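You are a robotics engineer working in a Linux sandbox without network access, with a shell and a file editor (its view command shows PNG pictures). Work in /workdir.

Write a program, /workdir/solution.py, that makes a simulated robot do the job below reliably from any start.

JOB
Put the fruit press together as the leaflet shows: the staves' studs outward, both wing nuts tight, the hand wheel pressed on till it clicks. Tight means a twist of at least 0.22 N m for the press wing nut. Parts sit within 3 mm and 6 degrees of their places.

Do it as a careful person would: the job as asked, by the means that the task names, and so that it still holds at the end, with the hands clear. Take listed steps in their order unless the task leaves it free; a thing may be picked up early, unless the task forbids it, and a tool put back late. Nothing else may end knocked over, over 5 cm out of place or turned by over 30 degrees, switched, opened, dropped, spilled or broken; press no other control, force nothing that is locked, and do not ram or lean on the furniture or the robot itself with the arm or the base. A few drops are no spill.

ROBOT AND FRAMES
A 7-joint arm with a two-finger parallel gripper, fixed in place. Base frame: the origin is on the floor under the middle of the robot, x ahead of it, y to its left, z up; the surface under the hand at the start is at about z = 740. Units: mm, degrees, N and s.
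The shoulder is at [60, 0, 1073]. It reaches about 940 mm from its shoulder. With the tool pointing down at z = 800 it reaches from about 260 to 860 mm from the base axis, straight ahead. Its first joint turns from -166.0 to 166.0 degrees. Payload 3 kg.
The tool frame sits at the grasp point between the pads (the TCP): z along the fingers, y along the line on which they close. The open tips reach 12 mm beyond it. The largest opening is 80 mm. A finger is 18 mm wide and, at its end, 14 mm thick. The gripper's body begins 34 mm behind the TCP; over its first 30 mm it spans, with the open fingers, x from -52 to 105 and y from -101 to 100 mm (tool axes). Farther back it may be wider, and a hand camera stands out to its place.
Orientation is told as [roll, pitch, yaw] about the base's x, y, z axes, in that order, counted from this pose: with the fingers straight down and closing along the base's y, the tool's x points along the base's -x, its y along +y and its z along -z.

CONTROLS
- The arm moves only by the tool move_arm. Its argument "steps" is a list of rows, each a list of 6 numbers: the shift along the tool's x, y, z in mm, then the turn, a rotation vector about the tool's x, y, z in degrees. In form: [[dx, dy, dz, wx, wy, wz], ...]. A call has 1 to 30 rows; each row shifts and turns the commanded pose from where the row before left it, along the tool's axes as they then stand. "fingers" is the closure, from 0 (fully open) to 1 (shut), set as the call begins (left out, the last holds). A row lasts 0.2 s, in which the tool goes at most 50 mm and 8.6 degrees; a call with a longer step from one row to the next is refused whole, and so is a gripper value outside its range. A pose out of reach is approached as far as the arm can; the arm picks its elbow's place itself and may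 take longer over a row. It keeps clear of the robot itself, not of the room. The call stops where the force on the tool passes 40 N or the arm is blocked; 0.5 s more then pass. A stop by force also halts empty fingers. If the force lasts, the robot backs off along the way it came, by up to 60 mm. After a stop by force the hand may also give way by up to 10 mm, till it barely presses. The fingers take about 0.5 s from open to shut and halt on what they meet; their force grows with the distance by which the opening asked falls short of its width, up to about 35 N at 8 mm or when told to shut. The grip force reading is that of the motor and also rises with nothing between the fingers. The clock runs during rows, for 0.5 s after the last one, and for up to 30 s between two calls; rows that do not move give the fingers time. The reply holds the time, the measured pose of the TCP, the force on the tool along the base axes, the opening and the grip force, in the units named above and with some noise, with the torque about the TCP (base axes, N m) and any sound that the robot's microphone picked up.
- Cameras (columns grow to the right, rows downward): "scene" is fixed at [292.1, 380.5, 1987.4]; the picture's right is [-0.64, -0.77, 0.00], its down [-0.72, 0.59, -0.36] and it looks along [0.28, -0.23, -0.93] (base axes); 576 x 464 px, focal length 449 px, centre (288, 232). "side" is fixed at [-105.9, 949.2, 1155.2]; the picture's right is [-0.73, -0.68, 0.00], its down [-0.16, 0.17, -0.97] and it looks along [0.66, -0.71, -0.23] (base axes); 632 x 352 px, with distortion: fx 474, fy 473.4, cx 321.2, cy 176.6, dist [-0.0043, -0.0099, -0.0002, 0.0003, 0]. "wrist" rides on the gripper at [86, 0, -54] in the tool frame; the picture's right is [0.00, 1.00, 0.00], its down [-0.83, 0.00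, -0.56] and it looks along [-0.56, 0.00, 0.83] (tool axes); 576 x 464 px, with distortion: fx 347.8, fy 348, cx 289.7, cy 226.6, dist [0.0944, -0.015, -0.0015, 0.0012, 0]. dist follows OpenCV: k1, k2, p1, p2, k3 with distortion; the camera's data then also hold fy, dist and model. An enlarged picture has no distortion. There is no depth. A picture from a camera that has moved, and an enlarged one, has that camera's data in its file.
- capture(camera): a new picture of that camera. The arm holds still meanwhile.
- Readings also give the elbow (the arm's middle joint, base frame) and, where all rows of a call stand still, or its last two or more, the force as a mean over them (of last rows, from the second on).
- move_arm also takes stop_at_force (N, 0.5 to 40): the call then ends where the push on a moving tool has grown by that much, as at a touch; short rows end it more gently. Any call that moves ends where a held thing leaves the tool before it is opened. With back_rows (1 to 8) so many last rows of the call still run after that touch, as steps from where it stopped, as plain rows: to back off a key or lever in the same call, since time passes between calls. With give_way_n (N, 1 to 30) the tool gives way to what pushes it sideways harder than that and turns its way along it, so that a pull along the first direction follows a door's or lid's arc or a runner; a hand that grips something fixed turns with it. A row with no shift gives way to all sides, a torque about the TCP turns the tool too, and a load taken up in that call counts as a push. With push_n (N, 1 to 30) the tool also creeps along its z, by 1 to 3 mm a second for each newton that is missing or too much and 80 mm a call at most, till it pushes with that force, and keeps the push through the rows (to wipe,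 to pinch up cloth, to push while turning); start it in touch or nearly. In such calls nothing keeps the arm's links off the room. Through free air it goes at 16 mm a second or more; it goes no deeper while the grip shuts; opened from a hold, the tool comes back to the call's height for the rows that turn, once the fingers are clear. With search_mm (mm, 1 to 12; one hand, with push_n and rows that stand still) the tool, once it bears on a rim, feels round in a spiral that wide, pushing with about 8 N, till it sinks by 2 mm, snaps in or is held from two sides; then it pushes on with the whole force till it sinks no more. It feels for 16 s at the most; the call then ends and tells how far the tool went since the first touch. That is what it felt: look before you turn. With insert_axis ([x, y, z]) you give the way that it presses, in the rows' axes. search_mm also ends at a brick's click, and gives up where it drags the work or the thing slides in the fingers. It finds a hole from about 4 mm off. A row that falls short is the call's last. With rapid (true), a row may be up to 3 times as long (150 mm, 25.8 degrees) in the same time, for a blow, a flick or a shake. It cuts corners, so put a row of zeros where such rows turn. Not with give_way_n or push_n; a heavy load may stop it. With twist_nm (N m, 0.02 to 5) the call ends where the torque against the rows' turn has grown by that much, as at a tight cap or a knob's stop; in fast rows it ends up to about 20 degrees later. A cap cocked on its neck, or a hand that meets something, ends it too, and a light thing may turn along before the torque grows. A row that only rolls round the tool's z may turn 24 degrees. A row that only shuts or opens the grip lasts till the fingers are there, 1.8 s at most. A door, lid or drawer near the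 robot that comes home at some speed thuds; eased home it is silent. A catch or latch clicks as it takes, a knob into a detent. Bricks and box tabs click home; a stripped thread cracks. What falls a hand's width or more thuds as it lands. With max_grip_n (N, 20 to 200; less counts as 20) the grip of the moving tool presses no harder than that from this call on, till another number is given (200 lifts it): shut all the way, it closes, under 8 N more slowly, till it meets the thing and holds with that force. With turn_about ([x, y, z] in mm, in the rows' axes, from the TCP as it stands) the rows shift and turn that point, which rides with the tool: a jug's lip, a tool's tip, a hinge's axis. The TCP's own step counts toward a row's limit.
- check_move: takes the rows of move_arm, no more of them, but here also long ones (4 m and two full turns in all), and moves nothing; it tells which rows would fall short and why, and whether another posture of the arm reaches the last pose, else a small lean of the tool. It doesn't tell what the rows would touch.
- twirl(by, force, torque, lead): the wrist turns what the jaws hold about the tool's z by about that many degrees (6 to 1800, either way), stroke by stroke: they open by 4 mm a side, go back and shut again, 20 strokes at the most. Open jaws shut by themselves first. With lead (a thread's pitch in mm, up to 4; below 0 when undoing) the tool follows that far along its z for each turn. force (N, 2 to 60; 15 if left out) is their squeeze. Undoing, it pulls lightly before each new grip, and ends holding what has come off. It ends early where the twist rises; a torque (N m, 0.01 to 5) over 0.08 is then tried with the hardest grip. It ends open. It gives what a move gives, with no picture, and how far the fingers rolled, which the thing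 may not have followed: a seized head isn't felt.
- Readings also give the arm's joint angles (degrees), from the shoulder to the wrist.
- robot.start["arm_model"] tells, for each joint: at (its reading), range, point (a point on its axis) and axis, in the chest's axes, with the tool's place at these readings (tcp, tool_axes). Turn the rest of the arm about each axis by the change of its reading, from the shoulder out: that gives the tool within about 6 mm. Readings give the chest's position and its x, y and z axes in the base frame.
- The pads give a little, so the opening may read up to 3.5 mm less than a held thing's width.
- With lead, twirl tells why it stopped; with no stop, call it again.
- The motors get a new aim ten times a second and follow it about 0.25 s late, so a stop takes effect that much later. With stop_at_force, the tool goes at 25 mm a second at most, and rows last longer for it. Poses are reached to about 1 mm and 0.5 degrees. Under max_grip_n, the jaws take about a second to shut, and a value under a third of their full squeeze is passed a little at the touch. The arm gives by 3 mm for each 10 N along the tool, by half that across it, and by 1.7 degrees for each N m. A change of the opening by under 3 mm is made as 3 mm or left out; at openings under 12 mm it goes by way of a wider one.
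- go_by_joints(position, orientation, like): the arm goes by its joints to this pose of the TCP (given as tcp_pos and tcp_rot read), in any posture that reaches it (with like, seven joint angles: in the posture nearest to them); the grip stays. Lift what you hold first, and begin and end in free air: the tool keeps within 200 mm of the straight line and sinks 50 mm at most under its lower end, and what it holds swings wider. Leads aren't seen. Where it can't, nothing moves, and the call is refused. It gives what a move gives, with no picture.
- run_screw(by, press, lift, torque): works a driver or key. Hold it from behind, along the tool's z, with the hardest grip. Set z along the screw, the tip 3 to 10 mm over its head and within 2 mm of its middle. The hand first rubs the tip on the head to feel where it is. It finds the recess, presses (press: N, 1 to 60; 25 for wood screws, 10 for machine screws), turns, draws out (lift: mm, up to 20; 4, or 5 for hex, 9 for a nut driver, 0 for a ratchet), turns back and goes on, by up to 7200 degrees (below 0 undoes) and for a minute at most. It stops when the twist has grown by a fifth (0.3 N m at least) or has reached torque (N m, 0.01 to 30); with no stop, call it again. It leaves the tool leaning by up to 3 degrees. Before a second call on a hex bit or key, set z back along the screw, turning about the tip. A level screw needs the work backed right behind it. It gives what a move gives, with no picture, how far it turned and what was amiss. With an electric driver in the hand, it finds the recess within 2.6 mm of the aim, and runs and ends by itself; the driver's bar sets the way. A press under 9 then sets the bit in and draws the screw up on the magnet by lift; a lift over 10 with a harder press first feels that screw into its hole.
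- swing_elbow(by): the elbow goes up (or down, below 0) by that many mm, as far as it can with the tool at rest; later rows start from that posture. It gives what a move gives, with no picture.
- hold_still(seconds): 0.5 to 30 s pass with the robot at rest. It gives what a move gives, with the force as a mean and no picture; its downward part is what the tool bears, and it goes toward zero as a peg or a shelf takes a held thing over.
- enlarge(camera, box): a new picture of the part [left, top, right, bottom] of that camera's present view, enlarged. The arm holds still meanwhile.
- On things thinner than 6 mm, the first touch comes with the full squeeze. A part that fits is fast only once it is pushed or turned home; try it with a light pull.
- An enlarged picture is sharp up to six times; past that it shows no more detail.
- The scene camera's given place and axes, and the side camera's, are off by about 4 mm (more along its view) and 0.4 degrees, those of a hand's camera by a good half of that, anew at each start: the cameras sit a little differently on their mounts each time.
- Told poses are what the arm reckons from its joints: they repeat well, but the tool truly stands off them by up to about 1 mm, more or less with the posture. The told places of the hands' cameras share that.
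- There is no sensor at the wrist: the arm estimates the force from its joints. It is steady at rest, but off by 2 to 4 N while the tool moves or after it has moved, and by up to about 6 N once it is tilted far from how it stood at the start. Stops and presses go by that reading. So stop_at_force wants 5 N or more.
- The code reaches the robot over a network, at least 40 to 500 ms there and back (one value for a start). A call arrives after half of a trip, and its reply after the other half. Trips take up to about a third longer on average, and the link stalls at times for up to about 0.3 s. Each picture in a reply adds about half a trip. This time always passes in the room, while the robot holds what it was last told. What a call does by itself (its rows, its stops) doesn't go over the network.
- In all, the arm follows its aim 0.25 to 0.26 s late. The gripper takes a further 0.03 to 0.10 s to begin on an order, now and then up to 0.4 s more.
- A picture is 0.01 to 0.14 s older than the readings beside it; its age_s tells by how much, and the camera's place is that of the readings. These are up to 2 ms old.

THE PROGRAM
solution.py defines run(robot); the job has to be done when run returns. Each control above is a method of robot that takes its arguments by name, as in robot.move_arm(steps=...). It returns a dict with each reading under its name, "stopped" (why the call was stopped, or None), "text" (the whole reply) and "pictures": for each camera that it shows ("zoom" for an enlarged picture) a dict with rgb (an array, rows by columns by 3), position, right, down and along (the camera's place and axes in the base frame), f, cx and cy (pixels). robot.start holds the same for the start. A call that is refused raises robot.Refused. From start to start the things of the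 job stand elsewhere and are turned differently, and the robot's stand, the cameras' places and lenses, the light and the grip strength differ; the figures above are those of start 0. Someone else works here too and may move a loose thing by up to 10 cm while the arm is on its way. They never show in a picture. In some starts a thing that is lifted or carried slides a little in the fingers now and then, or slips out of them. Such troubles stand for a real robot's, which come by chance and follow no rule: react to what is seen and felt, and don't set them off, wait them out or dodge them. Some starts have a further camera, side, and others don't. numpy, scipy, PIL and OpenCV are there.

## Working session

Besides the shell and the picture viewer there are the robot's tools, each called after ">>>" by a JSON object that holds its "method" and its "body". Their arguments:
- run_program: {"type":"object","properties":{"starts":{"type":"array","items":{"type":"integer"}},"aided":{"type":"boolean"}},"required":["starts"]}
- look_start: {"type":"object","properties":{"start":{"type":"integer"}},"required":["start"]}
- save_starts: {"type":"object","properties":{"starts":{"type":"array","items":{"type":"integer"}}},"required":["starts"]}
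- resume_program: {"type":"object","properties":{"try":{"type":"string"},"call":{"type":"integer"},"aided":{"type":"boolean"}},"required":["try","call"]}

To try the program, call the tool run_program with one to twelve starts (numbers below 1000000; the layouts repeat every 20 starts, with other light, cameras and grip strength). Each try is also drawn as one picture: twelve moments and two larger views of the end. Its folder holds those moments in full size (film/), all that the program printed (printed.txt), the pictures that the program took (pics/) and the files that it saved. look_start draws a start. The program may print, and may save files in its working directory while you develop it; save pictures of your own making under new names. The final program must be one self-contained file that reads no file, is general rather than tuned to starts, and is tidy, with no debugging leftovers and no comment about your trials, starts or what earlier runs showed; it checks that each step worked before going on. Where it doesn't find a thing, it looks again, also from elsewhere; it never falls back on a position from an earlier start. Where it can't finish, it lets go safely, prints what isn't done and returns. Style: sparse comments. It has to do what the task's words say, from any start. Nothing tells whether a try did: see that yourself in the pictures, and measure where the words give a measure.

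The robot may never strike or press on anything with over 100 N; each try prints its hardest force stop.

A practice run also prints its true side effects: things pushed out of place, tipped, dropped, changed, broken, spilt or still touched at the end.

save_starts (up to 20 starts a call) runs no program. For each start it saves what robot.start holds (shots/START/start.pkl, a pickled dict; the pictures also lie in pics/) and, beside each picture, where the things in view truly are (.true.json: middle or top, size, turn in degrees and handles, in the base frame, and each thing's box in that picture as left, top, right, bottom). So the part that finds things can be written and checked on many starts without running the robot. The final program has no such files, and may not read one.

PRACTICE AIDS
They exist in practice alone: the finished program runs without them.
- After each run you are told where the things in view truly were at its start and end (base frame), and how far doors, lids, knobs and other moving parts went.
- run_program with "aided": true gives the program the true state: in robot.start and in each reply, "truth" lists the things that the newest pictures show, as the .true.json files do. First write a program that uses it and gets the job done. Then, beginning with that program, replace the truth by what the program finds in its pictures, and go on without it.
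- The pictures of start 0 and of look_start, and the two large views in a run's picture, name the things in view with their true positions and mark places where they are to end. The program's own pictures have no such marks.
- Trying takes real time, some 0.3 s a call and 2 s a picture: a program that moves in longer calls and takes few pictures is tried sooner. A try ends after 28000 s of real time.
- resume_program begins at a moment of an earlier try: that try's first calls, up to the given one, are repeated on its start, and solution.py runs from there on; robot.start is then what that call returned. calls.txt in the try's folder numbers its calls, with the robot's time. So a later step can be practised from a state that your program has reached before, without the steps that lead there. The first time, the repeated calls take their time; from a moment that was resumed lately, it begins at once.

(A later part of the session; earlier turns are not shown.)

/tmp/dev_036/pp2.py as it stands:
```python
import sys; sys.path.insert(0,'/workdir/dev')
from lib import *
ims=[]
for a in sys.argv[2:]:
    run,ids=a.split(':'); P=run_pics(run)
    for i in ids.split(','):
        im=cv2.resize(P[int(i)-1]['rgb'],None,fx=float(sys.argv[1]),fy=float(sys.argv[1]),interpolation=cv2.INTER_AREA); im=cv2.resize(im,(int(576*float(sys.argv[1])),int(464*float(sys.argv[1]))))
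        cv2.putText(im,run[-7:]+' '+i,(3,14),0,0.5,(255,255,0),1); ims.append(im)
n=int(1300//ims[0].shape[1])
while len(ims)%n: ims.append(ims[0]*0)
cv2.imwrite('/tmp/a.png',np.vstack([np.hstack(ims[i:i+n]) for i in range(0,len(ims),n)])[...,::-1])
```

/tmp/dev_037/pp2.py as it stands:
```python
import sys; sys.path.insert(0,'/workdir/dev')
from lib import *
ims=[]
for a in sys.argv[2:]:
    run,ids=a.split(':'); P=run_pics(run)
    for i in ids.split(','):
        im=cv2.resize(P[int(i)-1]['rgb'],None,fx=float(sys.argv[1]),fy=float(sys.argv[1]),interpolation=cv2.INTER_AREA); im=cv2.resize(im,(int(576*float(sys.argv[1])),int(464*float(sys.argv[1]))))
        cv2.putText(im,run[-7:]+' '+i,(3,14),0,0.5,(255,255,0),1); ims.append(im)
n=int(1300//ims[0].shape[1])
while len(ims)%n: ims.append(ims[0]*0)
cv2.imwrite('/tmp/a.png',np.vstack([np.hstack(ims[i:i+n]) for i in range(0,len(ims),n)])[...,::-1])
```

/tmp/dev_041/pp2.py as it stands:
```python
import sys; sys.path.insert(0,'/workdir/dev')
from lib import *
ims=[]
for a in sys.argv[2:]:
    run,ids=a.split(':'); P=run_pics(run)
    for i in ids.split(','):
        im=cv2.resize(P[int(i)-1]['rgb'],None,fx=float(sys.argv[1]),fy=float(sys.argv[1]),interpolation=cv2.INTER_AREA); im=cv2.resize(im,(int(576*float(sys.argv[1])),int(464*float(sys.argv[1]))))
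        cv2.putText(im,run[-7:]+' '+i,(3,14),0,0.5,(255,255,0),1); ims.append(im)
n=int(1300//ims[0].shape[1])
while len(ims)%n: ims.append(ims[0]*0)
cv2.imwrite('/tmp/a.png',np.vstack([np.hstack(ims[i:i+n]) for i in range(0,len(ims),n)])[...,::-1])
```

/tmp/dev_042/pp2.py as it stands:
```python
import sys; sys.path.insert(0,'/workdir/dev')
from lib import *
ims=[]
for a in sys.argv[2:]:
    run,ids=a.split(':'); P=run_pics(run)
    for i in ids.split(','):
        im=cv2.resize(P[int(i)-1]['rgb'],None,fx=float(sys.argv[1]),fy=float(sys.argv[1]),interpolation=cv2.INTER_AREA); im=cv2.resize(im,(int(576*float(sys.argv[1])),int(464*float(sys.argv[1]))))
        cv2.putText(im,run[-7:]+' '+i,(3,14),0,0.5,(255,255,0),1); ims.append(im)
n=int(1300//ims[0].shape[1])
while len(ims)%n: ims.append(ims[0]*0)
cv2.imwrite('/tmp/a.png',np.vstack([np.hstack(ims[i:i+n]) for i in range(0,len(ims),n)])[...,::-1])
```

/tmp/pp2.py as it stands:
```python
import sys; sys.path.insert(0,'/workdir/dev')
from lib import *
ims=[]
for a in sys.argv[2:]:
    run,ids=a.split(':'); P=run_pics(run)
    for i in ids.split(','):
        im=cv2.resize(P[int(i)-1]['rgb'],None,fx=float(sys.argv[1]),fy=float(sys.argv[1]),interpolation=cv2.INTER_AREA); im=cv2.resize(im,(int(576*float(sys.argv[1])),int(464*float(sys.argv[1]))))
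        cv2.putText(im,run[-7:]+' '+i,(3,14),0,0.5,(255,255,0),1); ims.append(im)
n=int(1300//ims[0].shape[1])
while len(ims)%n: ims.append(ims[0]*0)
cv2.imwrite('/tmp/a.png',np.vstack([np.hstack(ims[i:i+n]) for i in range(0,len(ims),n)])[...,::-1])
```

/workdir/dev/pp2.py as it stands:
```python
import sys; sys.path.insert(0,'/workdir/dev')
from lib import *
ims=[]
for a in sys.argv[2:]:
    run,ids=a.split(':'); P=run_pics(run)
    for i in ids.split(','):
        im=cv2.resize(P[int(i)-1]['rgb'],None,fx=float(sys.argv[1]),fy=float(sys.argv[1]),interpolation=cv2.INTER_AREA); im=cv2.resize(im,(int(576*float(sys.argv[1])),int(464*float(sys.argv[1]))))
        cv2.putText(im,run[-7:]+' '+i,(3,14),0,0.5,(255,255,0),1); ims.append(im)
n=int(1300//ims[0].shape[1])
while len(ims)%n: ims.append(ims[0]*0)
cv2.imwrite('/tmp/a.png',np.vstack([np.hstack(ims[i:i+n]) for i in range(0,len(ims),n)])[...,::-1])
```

```bash
cd /workdir; cut -c70-330 runs/040_start14/log.txt | head; cat dev/lib.py; grep -n "^def fit" -A48 dev/p4_view.py
```

```text
839.2] [([610.0, 438.0, 799.0], 0)] [([715.0, 435.0, 810.0], 0), ([715.0, 335.0, 810.0], 0)]
.4] [([609.0, 439.0, 805.0], 1)] [([716.0, 434.0, 814.0], 2), ([715.0, 334.0, 812.0], 2)]
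 846. ] [([610.0, 438.0, 806.0], 0)] [([717.0, 434.0, 812.0], 3), ([717.0, 334.0, 812.0], 3)]
8 846. ] [([610.0, 438.0, 806.0], 0)] [([717.0, 434.0, 811.0], 2), ([717.0, 334.0, 811.0], 2)]
8 846. ] [([610.0, 438.0, 806.0], 0)] [([717.0, 434.0, 811.0], 2), ([717.0, 334.0, 811.0], 2)]
8 846. ] [([610.0, 438.0, 806.0], 0)] [([717.0, 434.0, 811.0], 2), ([716.0, 334.0, 811.0], 2)]

import sys,time; sys.path.insert(0,'/workdir/dev')
from util import *
def say(*a): pass
def check(*a): pass
def keep(*a): pass
def checkpoint(*a): pass
class Dev: off=np.zeros(3)
PARTS=['p1_geom','p2_shape','p2_parts','p3_arm','p4_view','p5_world','p6_plan','p7_job']
for _n in PARTS:
    _f=f'/workdir/dev/{_n}.py'
    if os.path.exists(_f): exec(compile(open(_f).read(),_f,'exec'))
np.set_printoptions(precision=2,suppress=True,linewidth=170)
STARTS=[0,2,5,8,9,10,11,13,14,16,18,19]
def data(s): return pickle.load(open(f'/workdir/runs/008_start{s}/data.pkl','rb'))
def draw(view,items,k=1,col=(0,255,0),img=None):
    img=np.ascontiguousarray(np.clip(view.rgb,0,255).astype(np.uint8)) if img is None else img
    if k!=1: img=cv2.resize(img,None,fx=k,fy=k,interpolation=cv2.INTER_CUBIC)
    for sh,T in items:
        uv=view.outline(sh,T,[(a,b) for a,b in items if b is not T])[1]
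        for u in (uv+.5)*k-.5: cv2.circle(img,tuple(int(round(c*16)) for c in u),10,col,-1,cv2.LINE_AA,4)
    return img
def reading(T,opening=80):
    return dict(tcp_pos=T[:3,3],tcp_rot=Rotation.from_matrix(T[:3,:3]@DOWN).as_euler('xyz',degrees=True),opening=opening)
def survey_views(d):
    cam=Camera(d['start']); V=[View(cam,80,p) for T,p in d['shots']]; cam.table=table_shade([v.rgb for v in V]); return cam,V
KS={k.name:k for k in LOOSE+[press,rack,leaflet,basket]}
class FakeRobot:
    def __init__(s,start): s.start=start
def offline(s):
    out=pickle.load(open('/tmp/worlds2.pkl','rb')); d=data(s)
    W=World(740.); W.things=[Thing(KS[n],T) for n,T in out[s][1]]
    W.bounds=ConvexHull([t.centre[:2] for t in W.things]).equations
    return W,Arm(FakeRobot(d['start']))
import json,glob
def run_pics(run):
    out=[]
    for f in sorted(glob.glob(f'/workdir/runs/{run}/pics/*.json'),key=lambda f:int(os.path.basename(f).split('_')[0])):
        if os.path.basename(f).startswith('000') or 'true' in f: continue
        p=json.load(open(f)); p['rgb']=cv2.imread(f[:-5]+'.png')[...,::-1].copy(); out.append(p)
    return out
def run_start(run):
    c=glob.glob(f'/workdir/runs/{run}/ck*.pkl')
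    return pickle.load(open(c[0],'rb'))['start'] if c else pickle.load(open('/workdir/shots/%d/start.pkl'%(int(run.split('start')[1])%20),'rb'))
def run_world(run,call=10**6):
    c=max([int(f.split('ck')[-1][:-4]) for f in glob.glob(f'/workdir/runs/{run}/ck*.pkl') if int(f.split('ck')[-1][:-4])<=call])
    st=pickle.load(open(f'/workdir/runs/{run}/ck{c}.pkl','rb')); W=World(740.)
    for n,T,placed in st['things']: W.things.append(Thing(KS[n],T)); W.things[-1].placed=placed
    cam=Camera(st['start']); cam.error,cam.table=st['error'],st['table']; arm=Arm(FakeRobot(st['start']))
    if 'q' in st: arm.q,arm.pose=st['q'],st['pose']
    return W,arm,cam
167:def fit(shape, T, views, doubt, reaches, others=(), frame=None, calibrate=False):
168-    """Moves a shape onto the edges in the views and tells how well it then matches, from 0 to 1.
169-
170-    doubt gives the pose's uncertainty along and about the axes of frame; reaches the search widths in mm."""
171-    frame = pose(apply(T, shape.centre)) if frame is None else frame
172-    slack = [0.4 if len(views) > 1 else 1e-3] * 3 * len(views)
173-    prior = 1 / np.array([*doubt, *((2.5,) * 3 + (0.3,) * 3 if calibrate else (1e-3,) * 6), *slack]) ** 2
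174-    total = np.zeros(len(prior))
175-    for reach in reaches:
176-        terms = []
177-        for k, view in enumerate(views):
178-            place = moved(T, total[12 + 3 * k:15 + 3 * k])
179-            found = view.evidence(shape, place, others, reach)
180-            if found:
181-                points, out, *rest = found
182-                J = np.zeros((len(points), len(prior)))
183-                J[:, :6], J[:, 6:12], J[:, 12 + 3 * k:15 + 3 * k] = levers(frame, points, out), -levers(view.pose, points, out), out
184-                terms.append((J, *rest))
185-        if not terms:
186-            return T, 0.0
187-        J, offset, clear, pixel = (np.concatenate(t) for t in zip(*terms))
188-        x = np.zeros(len(prior))
189-        for share in (1, 0.7, 0.5, 0.4, 0.3):
190-            spread = np.maximum(reach * share, 0.6 * pixel)
191-            miss = offset - (J @ x)[:, None]
192-            weight = clear / (1 + (miss / spread[:, None]) ** 2) ** 2
193-            best = np.arange(len(J)), weight.argmax(1)
194-            w = 0.15 * weight[best] / np.maximum(spread, 0.3) ** 2
195-            x += np.linalg.solve(J.T @ (J * w[:, None]) + np.diag(prior), J.T @ (w * miss[best]) - prior * (total + x))
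196-        total += x
197-        T = frame @ twist(x[:6]) @ inv(frame) @ T
198-        if calibrate:
199-            views[0].camera.error = views[0].camera.error @ twist(x[6:12])
200-    miss = (offset - (J @ x)[:, None]) / np.maximum(1.5 * pixel, 0.7)[:, None]
201-    return T, float((clear / (1 + miss ** 2) ** 2).max(1).sum() / (len(J) + 10))
202-
203-
204-def template(shape, rest, eye):
205-    """Level edge points of a shape at rest: place, outward direction, and whether its tint ends there."""
206-    index = shape.seen(rest, eye)
207-    points, run = apply(rest, shape.points[index]), shape.tangents[index] @ rest[:3, :3].T
208-    level = np.abs(run[:, 2]) < 0.9
209-    points, out = points[level], unit(np.cross(run[level], Z))
210-    step = max(3.0, shape.radius / 25)
211-    beyond = points + 400 * unit(points - eye)
212-    ahead, behind = (shape.hides(rest, beyond + s * step * out, eye, shape.tinted) for s in (1, -1))
213-    side = (behind * 1.0 - ahead) * bool(shape.tint)
214-    some = np.unique(np.linspace(0, len(points) - 1, 150).astype(int))
215-    return points[some], out[some], side[some], step
```

```bash
cd /workdir; python3 dev/pp2.py 0.6 053_start34:2,3,5,6 040_start14:2,4,6,12
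```

```text
(no output)
```

View /tmp/a.png

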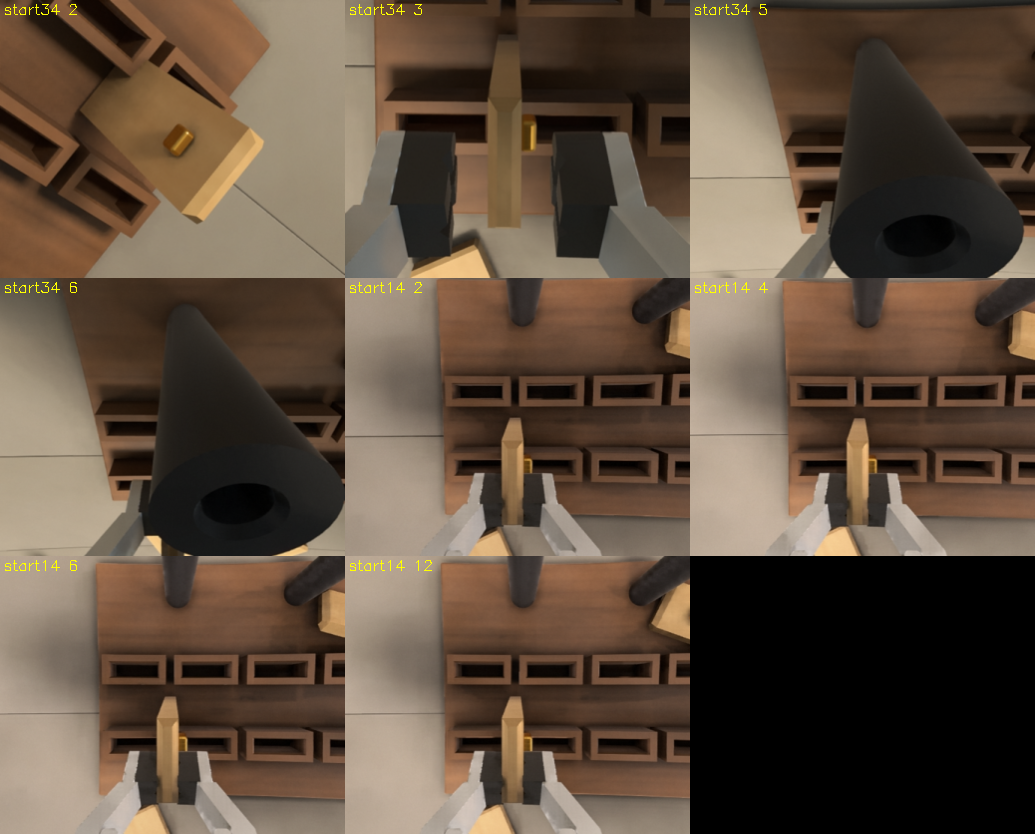

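```bash
cd /workdir; ls dev runs | head -100; for f in p1_geom p2_shape p2_parts p3_arm p4_view p5_world p6_plan p7_job; do echo $f $(wc -l < dev/$f.py) $(diff dev/$f.py /tmp/dev_042/$f.py | grep -c '^[<>]'); done
```

```text
dev:
aimstat.py
arm0.py
build.py
d_a.py
d_b.py
d_base.py
d_c.py
d_e.py
d_j.py
d_k.py
d_p.py
d_w.py
d_x.py
dragstat.py
ed.py
heldstat.py
heldtune.py
lg.sh
lib.py
lib0.py
meas1.py
meas2.py
meas3.py
meas4.py
measure.py
mkworlds.py
mont.py
ori.py
p1_geom.py
p2_parts.py
p2_shape.py
p3_arm.py
p4_view.py
p5_world.py
p6_plan.py
p7_job.py
pp.py
pp2.py
runstat.py
sim.py
sv.py
t_collect.py
t_touch.py
tintstat.py
top.py
util.py
worlds0.pkl
worlds1.pkl

runs:
002_start0
003_start0
004_start0
005_start0
005_start5
005_start9
006_start0
006_start5
007_start0
008_start0
008_start10
008_start11
008_start13
008_start14
008_start16
008_start18
008_start19
008_start2
008_start5
008_start8
008_start9
009_start0
009_start18
010_start0
011_start0
012_start0
013_start0
014_start0
015_start0
016_start0
017_start0
018_start0
019_start0
020_start0
021_start0
022_start0
022_start1
022_start3
022_start4
022_start6
022_start7
023_start0
024_start0
025_start1
025_start12
025_start15
025_start17
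025_start2
025_start3
p1_geom 92 0
p2_shape 134 0
p2_parts 54 0
p3_arm 176 6
p4_view 253 0
p5_world 216 2
p6_plan 424 23
p7_job 612 25
```

```bash
cd /workdir; for f in p3_arm p5_world p6_plan p7_job; do diff -u /tmp/dev_042/$f.py dev/$f.py; done
```

```text
--- /tmp/dev_042/p3_arm.py	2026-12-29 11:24:47.438840992 +0000
+++ dev/p3_arm.py	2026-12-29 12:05:49.249466655 +0000
@@ -140,6 +140,12 @@
                 break
             self.shift(miss + Z * lift)
 
+    def weigh(self, seconds):
+        """What the tool bears, as a mean while it stands still."""
+        self.note(self.robot.hold_still(seconds=seconds))
+        say("weigh", self.force, self.reply["wrist_torque"], self.pose[:3, 3]); peek(self) #dev
+        return -self.force[2]
+
     def roll(self, by):
         """Turns the tool about its z axis."""
         n = int(abs(by) / 23) + 1
--- /tmp/dev_042/p5_world.py	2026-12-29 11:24:47.479266671 +0000
+++ dev/p5_world.py	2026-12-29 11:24:47.544235156 +0000
@@ -117,7 +117,7 @@
         """Whether a stave stands crosswise in the gap between two pockets of the rack, which would come up with it."""
         for holder in self.all(rack) if thing.kind is stave else ():
             T = inv(holder.T) @ thing.T
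-            if abs(T[0, 0]) > 0.8 and abs(T[2, 2]) > 0.97:
+            if abs(T[1, 1]) > 0.95 and abs(T[2, 2]) > 0.7:
                 return all(within(RACK.solids, apply(T, STAVE.cloud) + shift).any() for shift in (*circle(3, 3, 8), *circle(1.5, 3, 8), Z * 3))
         return False
 
--- /tmp/dev_042/p6_plan.py	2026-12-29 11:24:47.447452448 +0000
+++ dev/p6_plan.py	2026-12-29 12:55:50.774380871 +0000
@@ -116,11 +116,11 @@
 
 
 class Move:
-    """A grip, where the tool takes the part, and the pose that the part is brought to."""
+    """A grip, where the tool takes the part, and the pose that the part is brought to or the way that it is led."""
 
-    def __init__(self, grip, tool, q, cost, goal=None):
+    def __init__(self, grip, tool, q, cost, goal=None, way=()):
         self.grip, self.tool, self.q, self.cost = grip, tool, q, cost
-        self.goal, self.goal_q = goal, None
+        self.goal, self.goal_q, self.way = goal, None, way
 
 
 class Planner:
@@ -320,6 +320,23 @@
                 best = Move(move.grip, move.tool, move.q, cost, slide @ start)
         return best
 
+    def tipping(self, thing):
+        """A move that tips a wedged stave over the free corner of its foot, degree by degree, as far as the pockets allow."""
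+        def caught(T):
+            return STAVE.cloud[within(RACK.solids[1:], apply(inv(self.world.all(rack)[0].T) @ T, STAVE.cloud)), 0]
+
+        frames = [thing.T @ about(Z * 50, rot(flip)) for flip in (Z * 0, X * 180, Y * 180, Z * 180)]
+        way = [min((T for T in frames if T[2, 2] > 0), key=lambda T: caught(T).sum())]
+        while way[-1][2, 2] > 0.8 and not (caught(way[-1]) > 16).any():
+            way.append(way[-1] @ about(X * 18, rot(Y)))
+        relief, moves = Relief(self.world, thing), []
+        for lean, yaw in itertools.product((20, 30, 40), (0, 180)):
+            tools = np.array(way) @ pose((10, 0, 88), rot(Y * -lean) @ rot(Z * yaw) @ DOWN)
+            cost, q = self.costs(relief, pose(Z * -10) @ tools, [20] * len(tools))
+            if np.isfinite(cost).all() and self.kin.track(q[0], tools[::3]) is not None:
+                moves.append(Move(Grip(inv(thing.T) @ tools[0], 9, 0, False, False), tools[0], q[0], cost.mean(), way=[B @ inv(A) for A, B in zip(tools, tools[1:])]))
+        return min(moves, key=lambda m: m.cost, default=None)
+
     def bring(self, thing, moves, goals, extra=0.0, hover=40.0):
         """The cheapest of the moves that can set the thing at one of the goals."""
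         relief, goals = Relief(self.world, thing), np.array(goals)
--- /tmp/dev_042/p7_job.py	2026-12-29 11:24:47.447309258 +0000
+++ dev/p7_job.py	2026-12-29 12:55:50.774590471 +0000
@@ -301,12 +301,37 @@
             arm.shift(Z * ABOVE)
         thing.views, thing.known = [], False
 
+    def unwedge(self, thing, move):
+        """Tips a wedged stave, slowly and pressing on it so that the rack stays put; then lifts it a little till the rack sinks off it."""
+        arm = self.arm
+        thing.trail.append(thing.centre)
+        say("TIP", thing.centre, "%.1f" % move.cost, len(move.way), move.tool[:3, 2], move.tool[:3, 0]) #dev
+        if self.take(thing, move):
+            for tilt in move.way:
+                arm.follow([moved(tilt @ arm.pose, Z * np.clip((arm.force[2] - 20) / 5, -3, 3))] * 25)
+                say("tip", arm.force, arm.pose[:3, 3]) #dev
+            tipped = arm.pose
+            for _ in range(2):
+                arm.through([moved(tipped, (tipped @ self.in_hand)[:3, 2] * 14)], 2)
+            load = arm.weigh(3)
+            if any(arm.weigh(10) < load - 1.5 for _ in range(45)):
+                arm.shift(Z * 15, 5)
+                return self.empty_hand()
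+            arm.through([moved(tipped, Z * 4)], 2, stop_at_force=8)
+            self.let_go()
+        thing.views, thing.known = [], False
+
     def free_up(self, things, places=None, depth=2):
         """Does one thing that makes one of the things easier to take; tells whether there was anything to try."""
         planner = self.planner
         for thing in things:
             if not thing.known and not self.inspect(thing):
                 return True
+            if self.world.wedged(thing) and len(thing.trail) < 4:
+                if move := planner.tipping(thing):
+                    self.unwedge(thing, move)
+                if move or depth and self.free_up(planner.hindrances(thing, planner.tipping), None, depth - 1):
+                    return True
             if move := planner.relay(thing, planner.lifts(thing), places):
                 if self.carry(thing, move, 20):
                     self.set_down(move.goal)
```

```bash
cd /workdir; cat dev/p2_parts.py; cat dev/p3_arm.py; cat dev/d_w.py; cat dev/build.py
```

```text
# ---------------------------------------------------------------- the parts (origin under the middle, z up)

POSTS = [(0, -112), (0, 112)]
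POST_TOP, SLOT_RADIUS = 208.3, 57.2
RING_SEAT, STAVE_SEAT, HOOP_SEAT, SLEEVE_SEAT, YOKE_SEAT, NUT_SEAT, WHEEL_SEAT = 40.0, 44.0, 121.5, 52.4, 150.7, 192.7, 231.5
BENCH = (-350, 100), (-580, 580)  # well within the table top, from the press that is screwed to it
O = (0, 0)

PRESS = Shape(
    [lathe([(88, 32), (88, 38.5)], 32), *wall([(82.8, 38), (87.8, 38), (87.8, 49.4), (82.8, 49.4)], 32),
     *[lathe([(14.2, 11), (14.2, 50.3)], at=at) for at in POSTS], *around(block(7, (86, 100), (30, 44)), 2),
     block((-121, -85), 4.5, (22, 38))],
    [block(95, 135, (0, 11.3)), lathe([(52.7, 38), (52.7, 44.2), (49.6, 48.9)], 8),
     *[lathe([(4, 50), (4, POST_TOP - 1), (3, POST_TOP)], 16, at) for at in POSTS]],
    [(5, 12.3, (x, y), 1) for x in (-80.5, 80.5) for y in (-121, 121)], "red", 4)

_wedge = np.array([rot(Z * 22.5) @ (a, -w, z) for w, z in ((18.2, 0), (18.2, 20), (19.2, 22)) for a in (52.45, 62)])
RING = Shape(wall([(48.75, 0), (52.45, 0), (52.45, 20), (51.55, 22), (48.75, 22)])
             + wall([(62, 0), (65.6, 0), (65.6, 22), (63, 22), (62, 20)])
             + around(np.vstack([_wedge, _wedge * (1, -1, 1), [(67.1, 0, 0), (67.1, 0, 22)]]), 8))
STAVE = Shape([stack([(16.5, 4.5, 0), (18, 4.5, 1.7), (18, 4.5, 95.3), (15.2, 1.6, 100)])],
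              [block(4.8, (4, 9), (70, 77.5))], tint="wood", step=2)
HOOP = Shape(wall([(62.5, 0), (66.3, 0), (66.3, 18), (62.5, 18)]) + around(block((69, 96), 3.8, (0, 18)), 2))
SLEEVE = Shape([lathe([(11, 0), (11, 125)])], marks=[(5, 125, O, 1)], tint="black")
YOKE = Shape([block(126, 13, (27, 42)), lathe([(16, 20), (16, 48.6)])],
             [lathe([(47, 0), (47, 12)], 32), lathe([(6, 10), (6, 76.5)], 12), lathe([(8.7, 76), (8.7, 80.5)], 16),
              stack([(4.5, 4.5, 80), (4.5, 4.5, 96.5), (3.4, 3.4, 98.6)])],
             [(4.5, 42, (x, 0), 1) for x in (-112, 112)], "red")
_wing = np.array([(x, y, z) for x, z in ((7, 2), (21.5, 11.3), (21.5, 22), (15.8, 24.8), (7, 12.1)) for y in (-2.5, 2.5)])
NUT = Shape([lathe([(9, 0), (9, 12)]), *around(_wing, 2)], marks=[(4.3, 12, O, 1), (4.3, 0, O, -1)], tint="brass", step=1.5)
WHEEL = Shape([*wall([(35.8, 0), (44.8, 0), (44.8, 7.5), (35.8, 7.5)], 24), *around(block((10, 38), 3, (0, 6)), 4),
               stack([(12.3, 12.3, 0), (12.3, 12.3, 26.5), (9.5, 9.5, 30)])], tint="black")

_pocket = around(block((6, 11.6), 25.3, (7, 28.3)), 2) + around(block(11.6, (19.6, 25.3), (7, 28.3)), 2)
RACK = Shape([block((-173, 25), 119.5, (0, 8))] + [p + (x, 56.9 * k, 0) for p in _pocket for x in (-125, -65) for k in (-1.5, -0.5, 0.5, 1.5)],
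             tint="brown", step=5)
LEAFLET = Shape([np.array([(x, y, z) for x, z in ((0, 0), (160, 263), (165, 260), (5, 0)) for y in (-205, 205)])], tint="paper", step=10)
BASKET = Shape([stack([(102, 152, 0), (120, 170, 138)])], tint="wicker", step=10)


# Balls that cover the wrist and the forearm: back from the wrist, along its axis, share of the way to the flange, radius.
ARM_BALLS = [(0, -3, 0, 54), (0, 38, 0, 55), (0, 80, 0, 54), (0, 0, 0.5, 55), (52, 78, 0, 43), (100, 72, 0, 46),
             (150, 45, 0, 60), (210, 5, 0, 62), (270, 0, 0, 62), (330, 0, 0, 65)]


def hand(opening):
    """The gripper's solids in the tool frame; the fingers come first."""
    g = opening / 2
    finger = np.vstack([block(9, (g, g + 14), (12, -8)), block(10.5, (g, g + 27), (-36,))])
    camera = np.array([(x, y, z) for x, z in ((105, -44), (92, -46), (70, -60), (30, -95), (30, -112), (108, -112)) for y in (-14, 14)])
    return around(finger, 2) + [stack([(19, 102, -34), (19, 102, -64), (30, 104, -100), (32, 104, -132)]), camera,
                                block((-52, 0), 17, (-112, -43)), lathe([(50, -130), (50, -275), (38, -297)], 12), block((0, 90), 26, (-156, -105))]


# ---------------------------------------------------------------- the arm

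class Trouble(Exception):
    """The job can't go on."""


class Blocked(Trouble):
    """A move can't be made as planned."""


class Slip(Trouble):
    """The held part has left the fingers."""


class Kinematics:
    def __init__(self, start):
        model = start["arm_model"]
        chest = pose(start["chest position"], np.array(start["chest axes"]).T)
        self.at = np.array(model["at"], float)
        self.low, self.high = np.array(model["range"], float).T
        self.points = apply(chest, model["point"])
        self.axes = unit(np.array(model["axis"]) @ chest[:3, :3].T)
        self.tool = chest @ pose(model["tcp"], np.array(model["tool_axes"]).T)
        self.cross = np.array([np.cross(np.eye(3), a) for a in self.axes])
        self.shoulder = self.points[0]

    def forward(self, q):
        """Tool poses, joint places and joint axes for rows of joint angles."""
        n = len(q)
        R, t = np.tile(np.eye(3), (n, 1, 1)), np.zeros((n, 3))
        points, axes = np.empty((n, 7, 3)), np.empty((n, 7, 3))
        a = np.radians(q - self.at)[:, :, None, None]
        steps = np.eye(3) + np.sin(a) * self.cross + (1 - np.cos(a)) * (self.cross @ self.cross)
        for i in range(7):
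            points[:, i], axes[:, i] = R @ self.points[i] + t, R @ self.axes[i]
            R = R @ steps[:, i]
            t = points[:, i] - R @ self.points[i]
        T = np.tile(np.eye(4), (n, 1, 1))
        T[:, :3, :3], T[:, :3, 3] = R, t
        return T @ self.tool, points, axes

    def solve(self, q, goals, rounds, ease=1.0, spin=0.0):
        ease, q, busy = np.reshape(ease, (-1, 1)), np.array(q, float), np.arange(len(q))
        left = np.zeros(len(q))
        for _ in range(rounds):
            T, points, axes = self.forward(q[busy])
            turns = Rotation.from_matrix(goals[busy, :3, :3] @ T[:, :3, :3].transpose(0, 2, 1)).as_rotvec()
            miss = np.hstack([(goals[busy, :3, 3] - T[:, :3, 3]) / 300, turns])
            J = ease * np.concatenate([np.cross(axes, T[:, None, :3, 3] - points) / 300, axes], axis=2)
            dq = np.degrees(ease * J @ np.linalg.solve(J.transpose(0, 2, 1) @ J + 1e-3 * np.eye(6), miss[..., None]))[..., 0]
            q[busy] = np.clip(q[busy] + dq / np.maximum(1, np.abs(dq).max(axis=1) / 25)[:, None], self.low - spin, self.high + spin)
            left[busy] = norm(miss)
            busy = busy[norm(miss) > 1e-3]
            if not len(busy):
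                break
        return q, left < 3e-3

    def posture(self, goals, swivel=0):
        """Elbow-up joint angles for tool poses, and whether they reach them with room to spare."""
        goals = np.asarray(goals)
        azimuth = heading((goals[:, :3, 3] - 200 * goals[:, :3, 2] - self.shoulder).T)
        q = np.tile([0, 15 + 0.7 * abs(swivel), swivel, 100 - abs(swivel) / 2, 0, 60, 0.0], (len(goals), 1))
        q[:, 0], q[:, 6] = azimuth, azimuth - heading(goals[:, :3, 1].T) + 90
        q, ok = self.solve(q, goals, 16, ease=(1, 1, 0.1, 1, 1, 1, 1), spin=np.eye(7)[6] * 720)
        middle = (self.low[6] + self.high[6]) / 2
        q[:, 6] = middle + wrap(q[:, 6] - middle)
        return q, ok & self.easy(q)

    def room(self, q):
        return np.minimum(q - self.low, self.high - q).min(-1)

    def easy(self, q):
        return (self.room(q) > 5) & (q[:, 3] > 32)

    def track(self, q, path):
        """The postures in which the arm follows a path, or None where it can't."""
        postures = []
        for T in path:
            (q,), (ok,) = self.solve(q[None], T[None], 8)
            if not ok:
                return None
            postures.append(q)
        return np.array(postures)

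    def balls(self, q):
        """Centres of the ARM_BALLS for rows of joint angles."""
        T, points, axes = self.forward(q)
        wrist, back, side = points[:, 4], axes[:, 4] * np.sign(((points[:, 3] - points[:, 4]) * axes[:, 4]).sum(1))[:, None], axes[:, 5]
        out = T[:, :3, 3] - 210 * T[:, :3, 2] - wrist
        return np.stack([wrist + back * b + side * s + out * o for b, s, o, _ in ARM_BALLS], axis=1)

    def strays(self, q, other):
        """How far apart the wrist and the forearm are in two postures."""
        return norm(np.subtract(*self.balls(np.array([q, other]))))[:5].max()


def tool_pose(reading):
    return pose(reading["tcp_pos"], Rotation.from_euler("xyz", reading["tcp_rot"], degrees=True).as_matrix() @ DOWN)


class Arm:
    """Moves the tool by poses in the base frame, always from where it is measured to be."""

    def __init__(self, robot):
        self.robot = robot
        self.kin, self.width, self.heard = Kinematics(robot.start), None, []
        self.note(robot.start)

    def note(self, reply):
        self.reply, self.pose, self.opening = reply, tool_pose(reply), reply["opening"]
        self.q, self.force = np.array(reply["joint angles"], float), np.array(reply["force"], float)
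        self.heard += [line for line in reply["text"].splitlines() if line.startswith("heard")]
        if self.width and self.opening < self.width - min(3.5, 0.6 * self.width):
            self.width = None
            raise Slip("a part slipped")
        self.stopped = bool(reply["stopped"])
        return not self.stopped and "out of reach" not in reply["text"]

    def follow(self, path, opening=None, **options):
        """Runs through the poses, a row each, and tells whether the last one was reached."""
        if opening is not None:
            options["fingers"] = float(np.clip(1 - opening / 80, 0, 1))
        steps = [inv(A) @ B for A, B in zip([self.pose, *path], path)]
        rows = [[float(v) for v in (*step[:3, 3], *rotvec(step[:3, :3]))] for step in steps]
        return all(self.note(self.robot.move_arm(steps=rows[i:i + 30], **options)) for i in range(0, len(rows), 30))

    def through(self, poses, step=49.0, **options):
        return self.follow([T for A, B in zip([self.pose, *poses], poses) for T in line(A, B, step, 8.5)], **options)

    def shift(self, by, step=49.0, **options):
        return self.through([moved(self.pose, by)], step, **options)

    def home_in(self, T, tip):
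        """Brings the tool to T, and then a point that rides with it exactly over its place, sinking with each correction."""
        self.through([moved(T, Z * 2)], step=12)
        for lift in (1, 0):
            miss = apply(T, tip) - apply(self.pose, tip)
            say("home", miss, gap(self.pose, T)[1]) #dev
            if norm(miss[:2]) < 0.4:
                break
            self.shift(miss + Z * lift)

    def weigh(self, seconds):
        """What the tool bears, as a mean while it stands still."""
        self.note(self.robot.hold_still(seconds=seconds))
        say("weigh", self.force, self.reply["wrist_torque"], self.pose[:3, 3]); peek(self) #dev
        return -self.force[2]

    def roll(self, by):
        """Turns the tool about its z axis."""
        n = int(abs(by) / 23) + 1
        return self.note(self.robot.move_arm(steps=[[0, 0, 0, 0, 0, float(by / n)]] * n))

    def rolled(self, centre):
        return heading((inv(centre) @ self.pose)[:, 0])

    def jump(self, T, q):
        angles = Rotation.from_matrix(T[:3, :3] @ DOWN).as_euler("xyz", degrees=True)
        try:
            return self.note(self.robot.go_by_joints(position=T[:3, 3].tolist(), orientation=angles.tolist(), like=q.tolist()))
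        except self.robot.Refused:
            return False

    def travel(self, T, q):
        """Goes by the joints, in legs so nearly straight that the arm takes no other way."""
        tools = self.kin.forward(np.linspace(self.q, q, 9))[0]
        places = tools[:, :3, 3]
        if norm(places - np.linspace(places[0], places[-1], 9)).max() > 150 or places[:, 2].min() < places[[0, -1], 2].min() - 35:
            return self.travel(tools[4], (self.q + q) / 2) and self.travel(T, q)
        return self.jump(T, q)

    def grip(self, opening):
        """Sets the fingers; a stop by force halts them, so it is then asked again."""
        self.width = None
        if not any(self.follow([self.pose], opening, max_grip_n=60) for _ in range(4)):
            raise Blocked("the fingers are held up")

def peek(arm):
    Dev.n=getattr(Dev,'n',0)+1
    if Dev.n%4==1:
        arm.robot.capture(camera='wrist'); say('peek',[(t['centre'],t['tilt']) for t in Dev.truth if norm(np.array(t['centre'])-(640,450,800))<110])
def main(robot):
    job=Dev.job=restore(robot,'/workdir/runs/042_start34/ck184.pkl'); job.upset=False
    w,arm=job.world,job.arm
    for k in range(8):
        stuck=min(w.all(stave),key=lambda t:norm(t.centre-(630,439,799)))
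        if norm(stuck.centre-(630,439,799))>100: break
        say('round',stuck.centre,stuck.T[:3,2],w.wedged(stuck)); 
        if not job.free_up([stuck]): say('nothing to try'); break
        check(stuck)
        if stuck.trail: break
    job.leave()
import sys,re
P=['p1_geom','p2_shape','p2_parts','p3_arm','p4_view','p5_world','p6_plan','p7_job']
src='\n\n\n'.join(open(f'/workdir/dev/{n}.py').read().strip('\n') for n in P)+'\n'
if sys.argv[1:]==['final']:
    src=''.join(l for l in src.splitlines(True) if not l.rstrip().endswith('#dev'))
else:
    for n in ['d_base']+sys.argv[1:]: src+='\n'+open(f'/workdir/dev/{n}.py').read()
compile(src,'solution.py','exec'); open('/workdir/solution.py','w').write(src); print(len(src.splitlines()),'lines')
```

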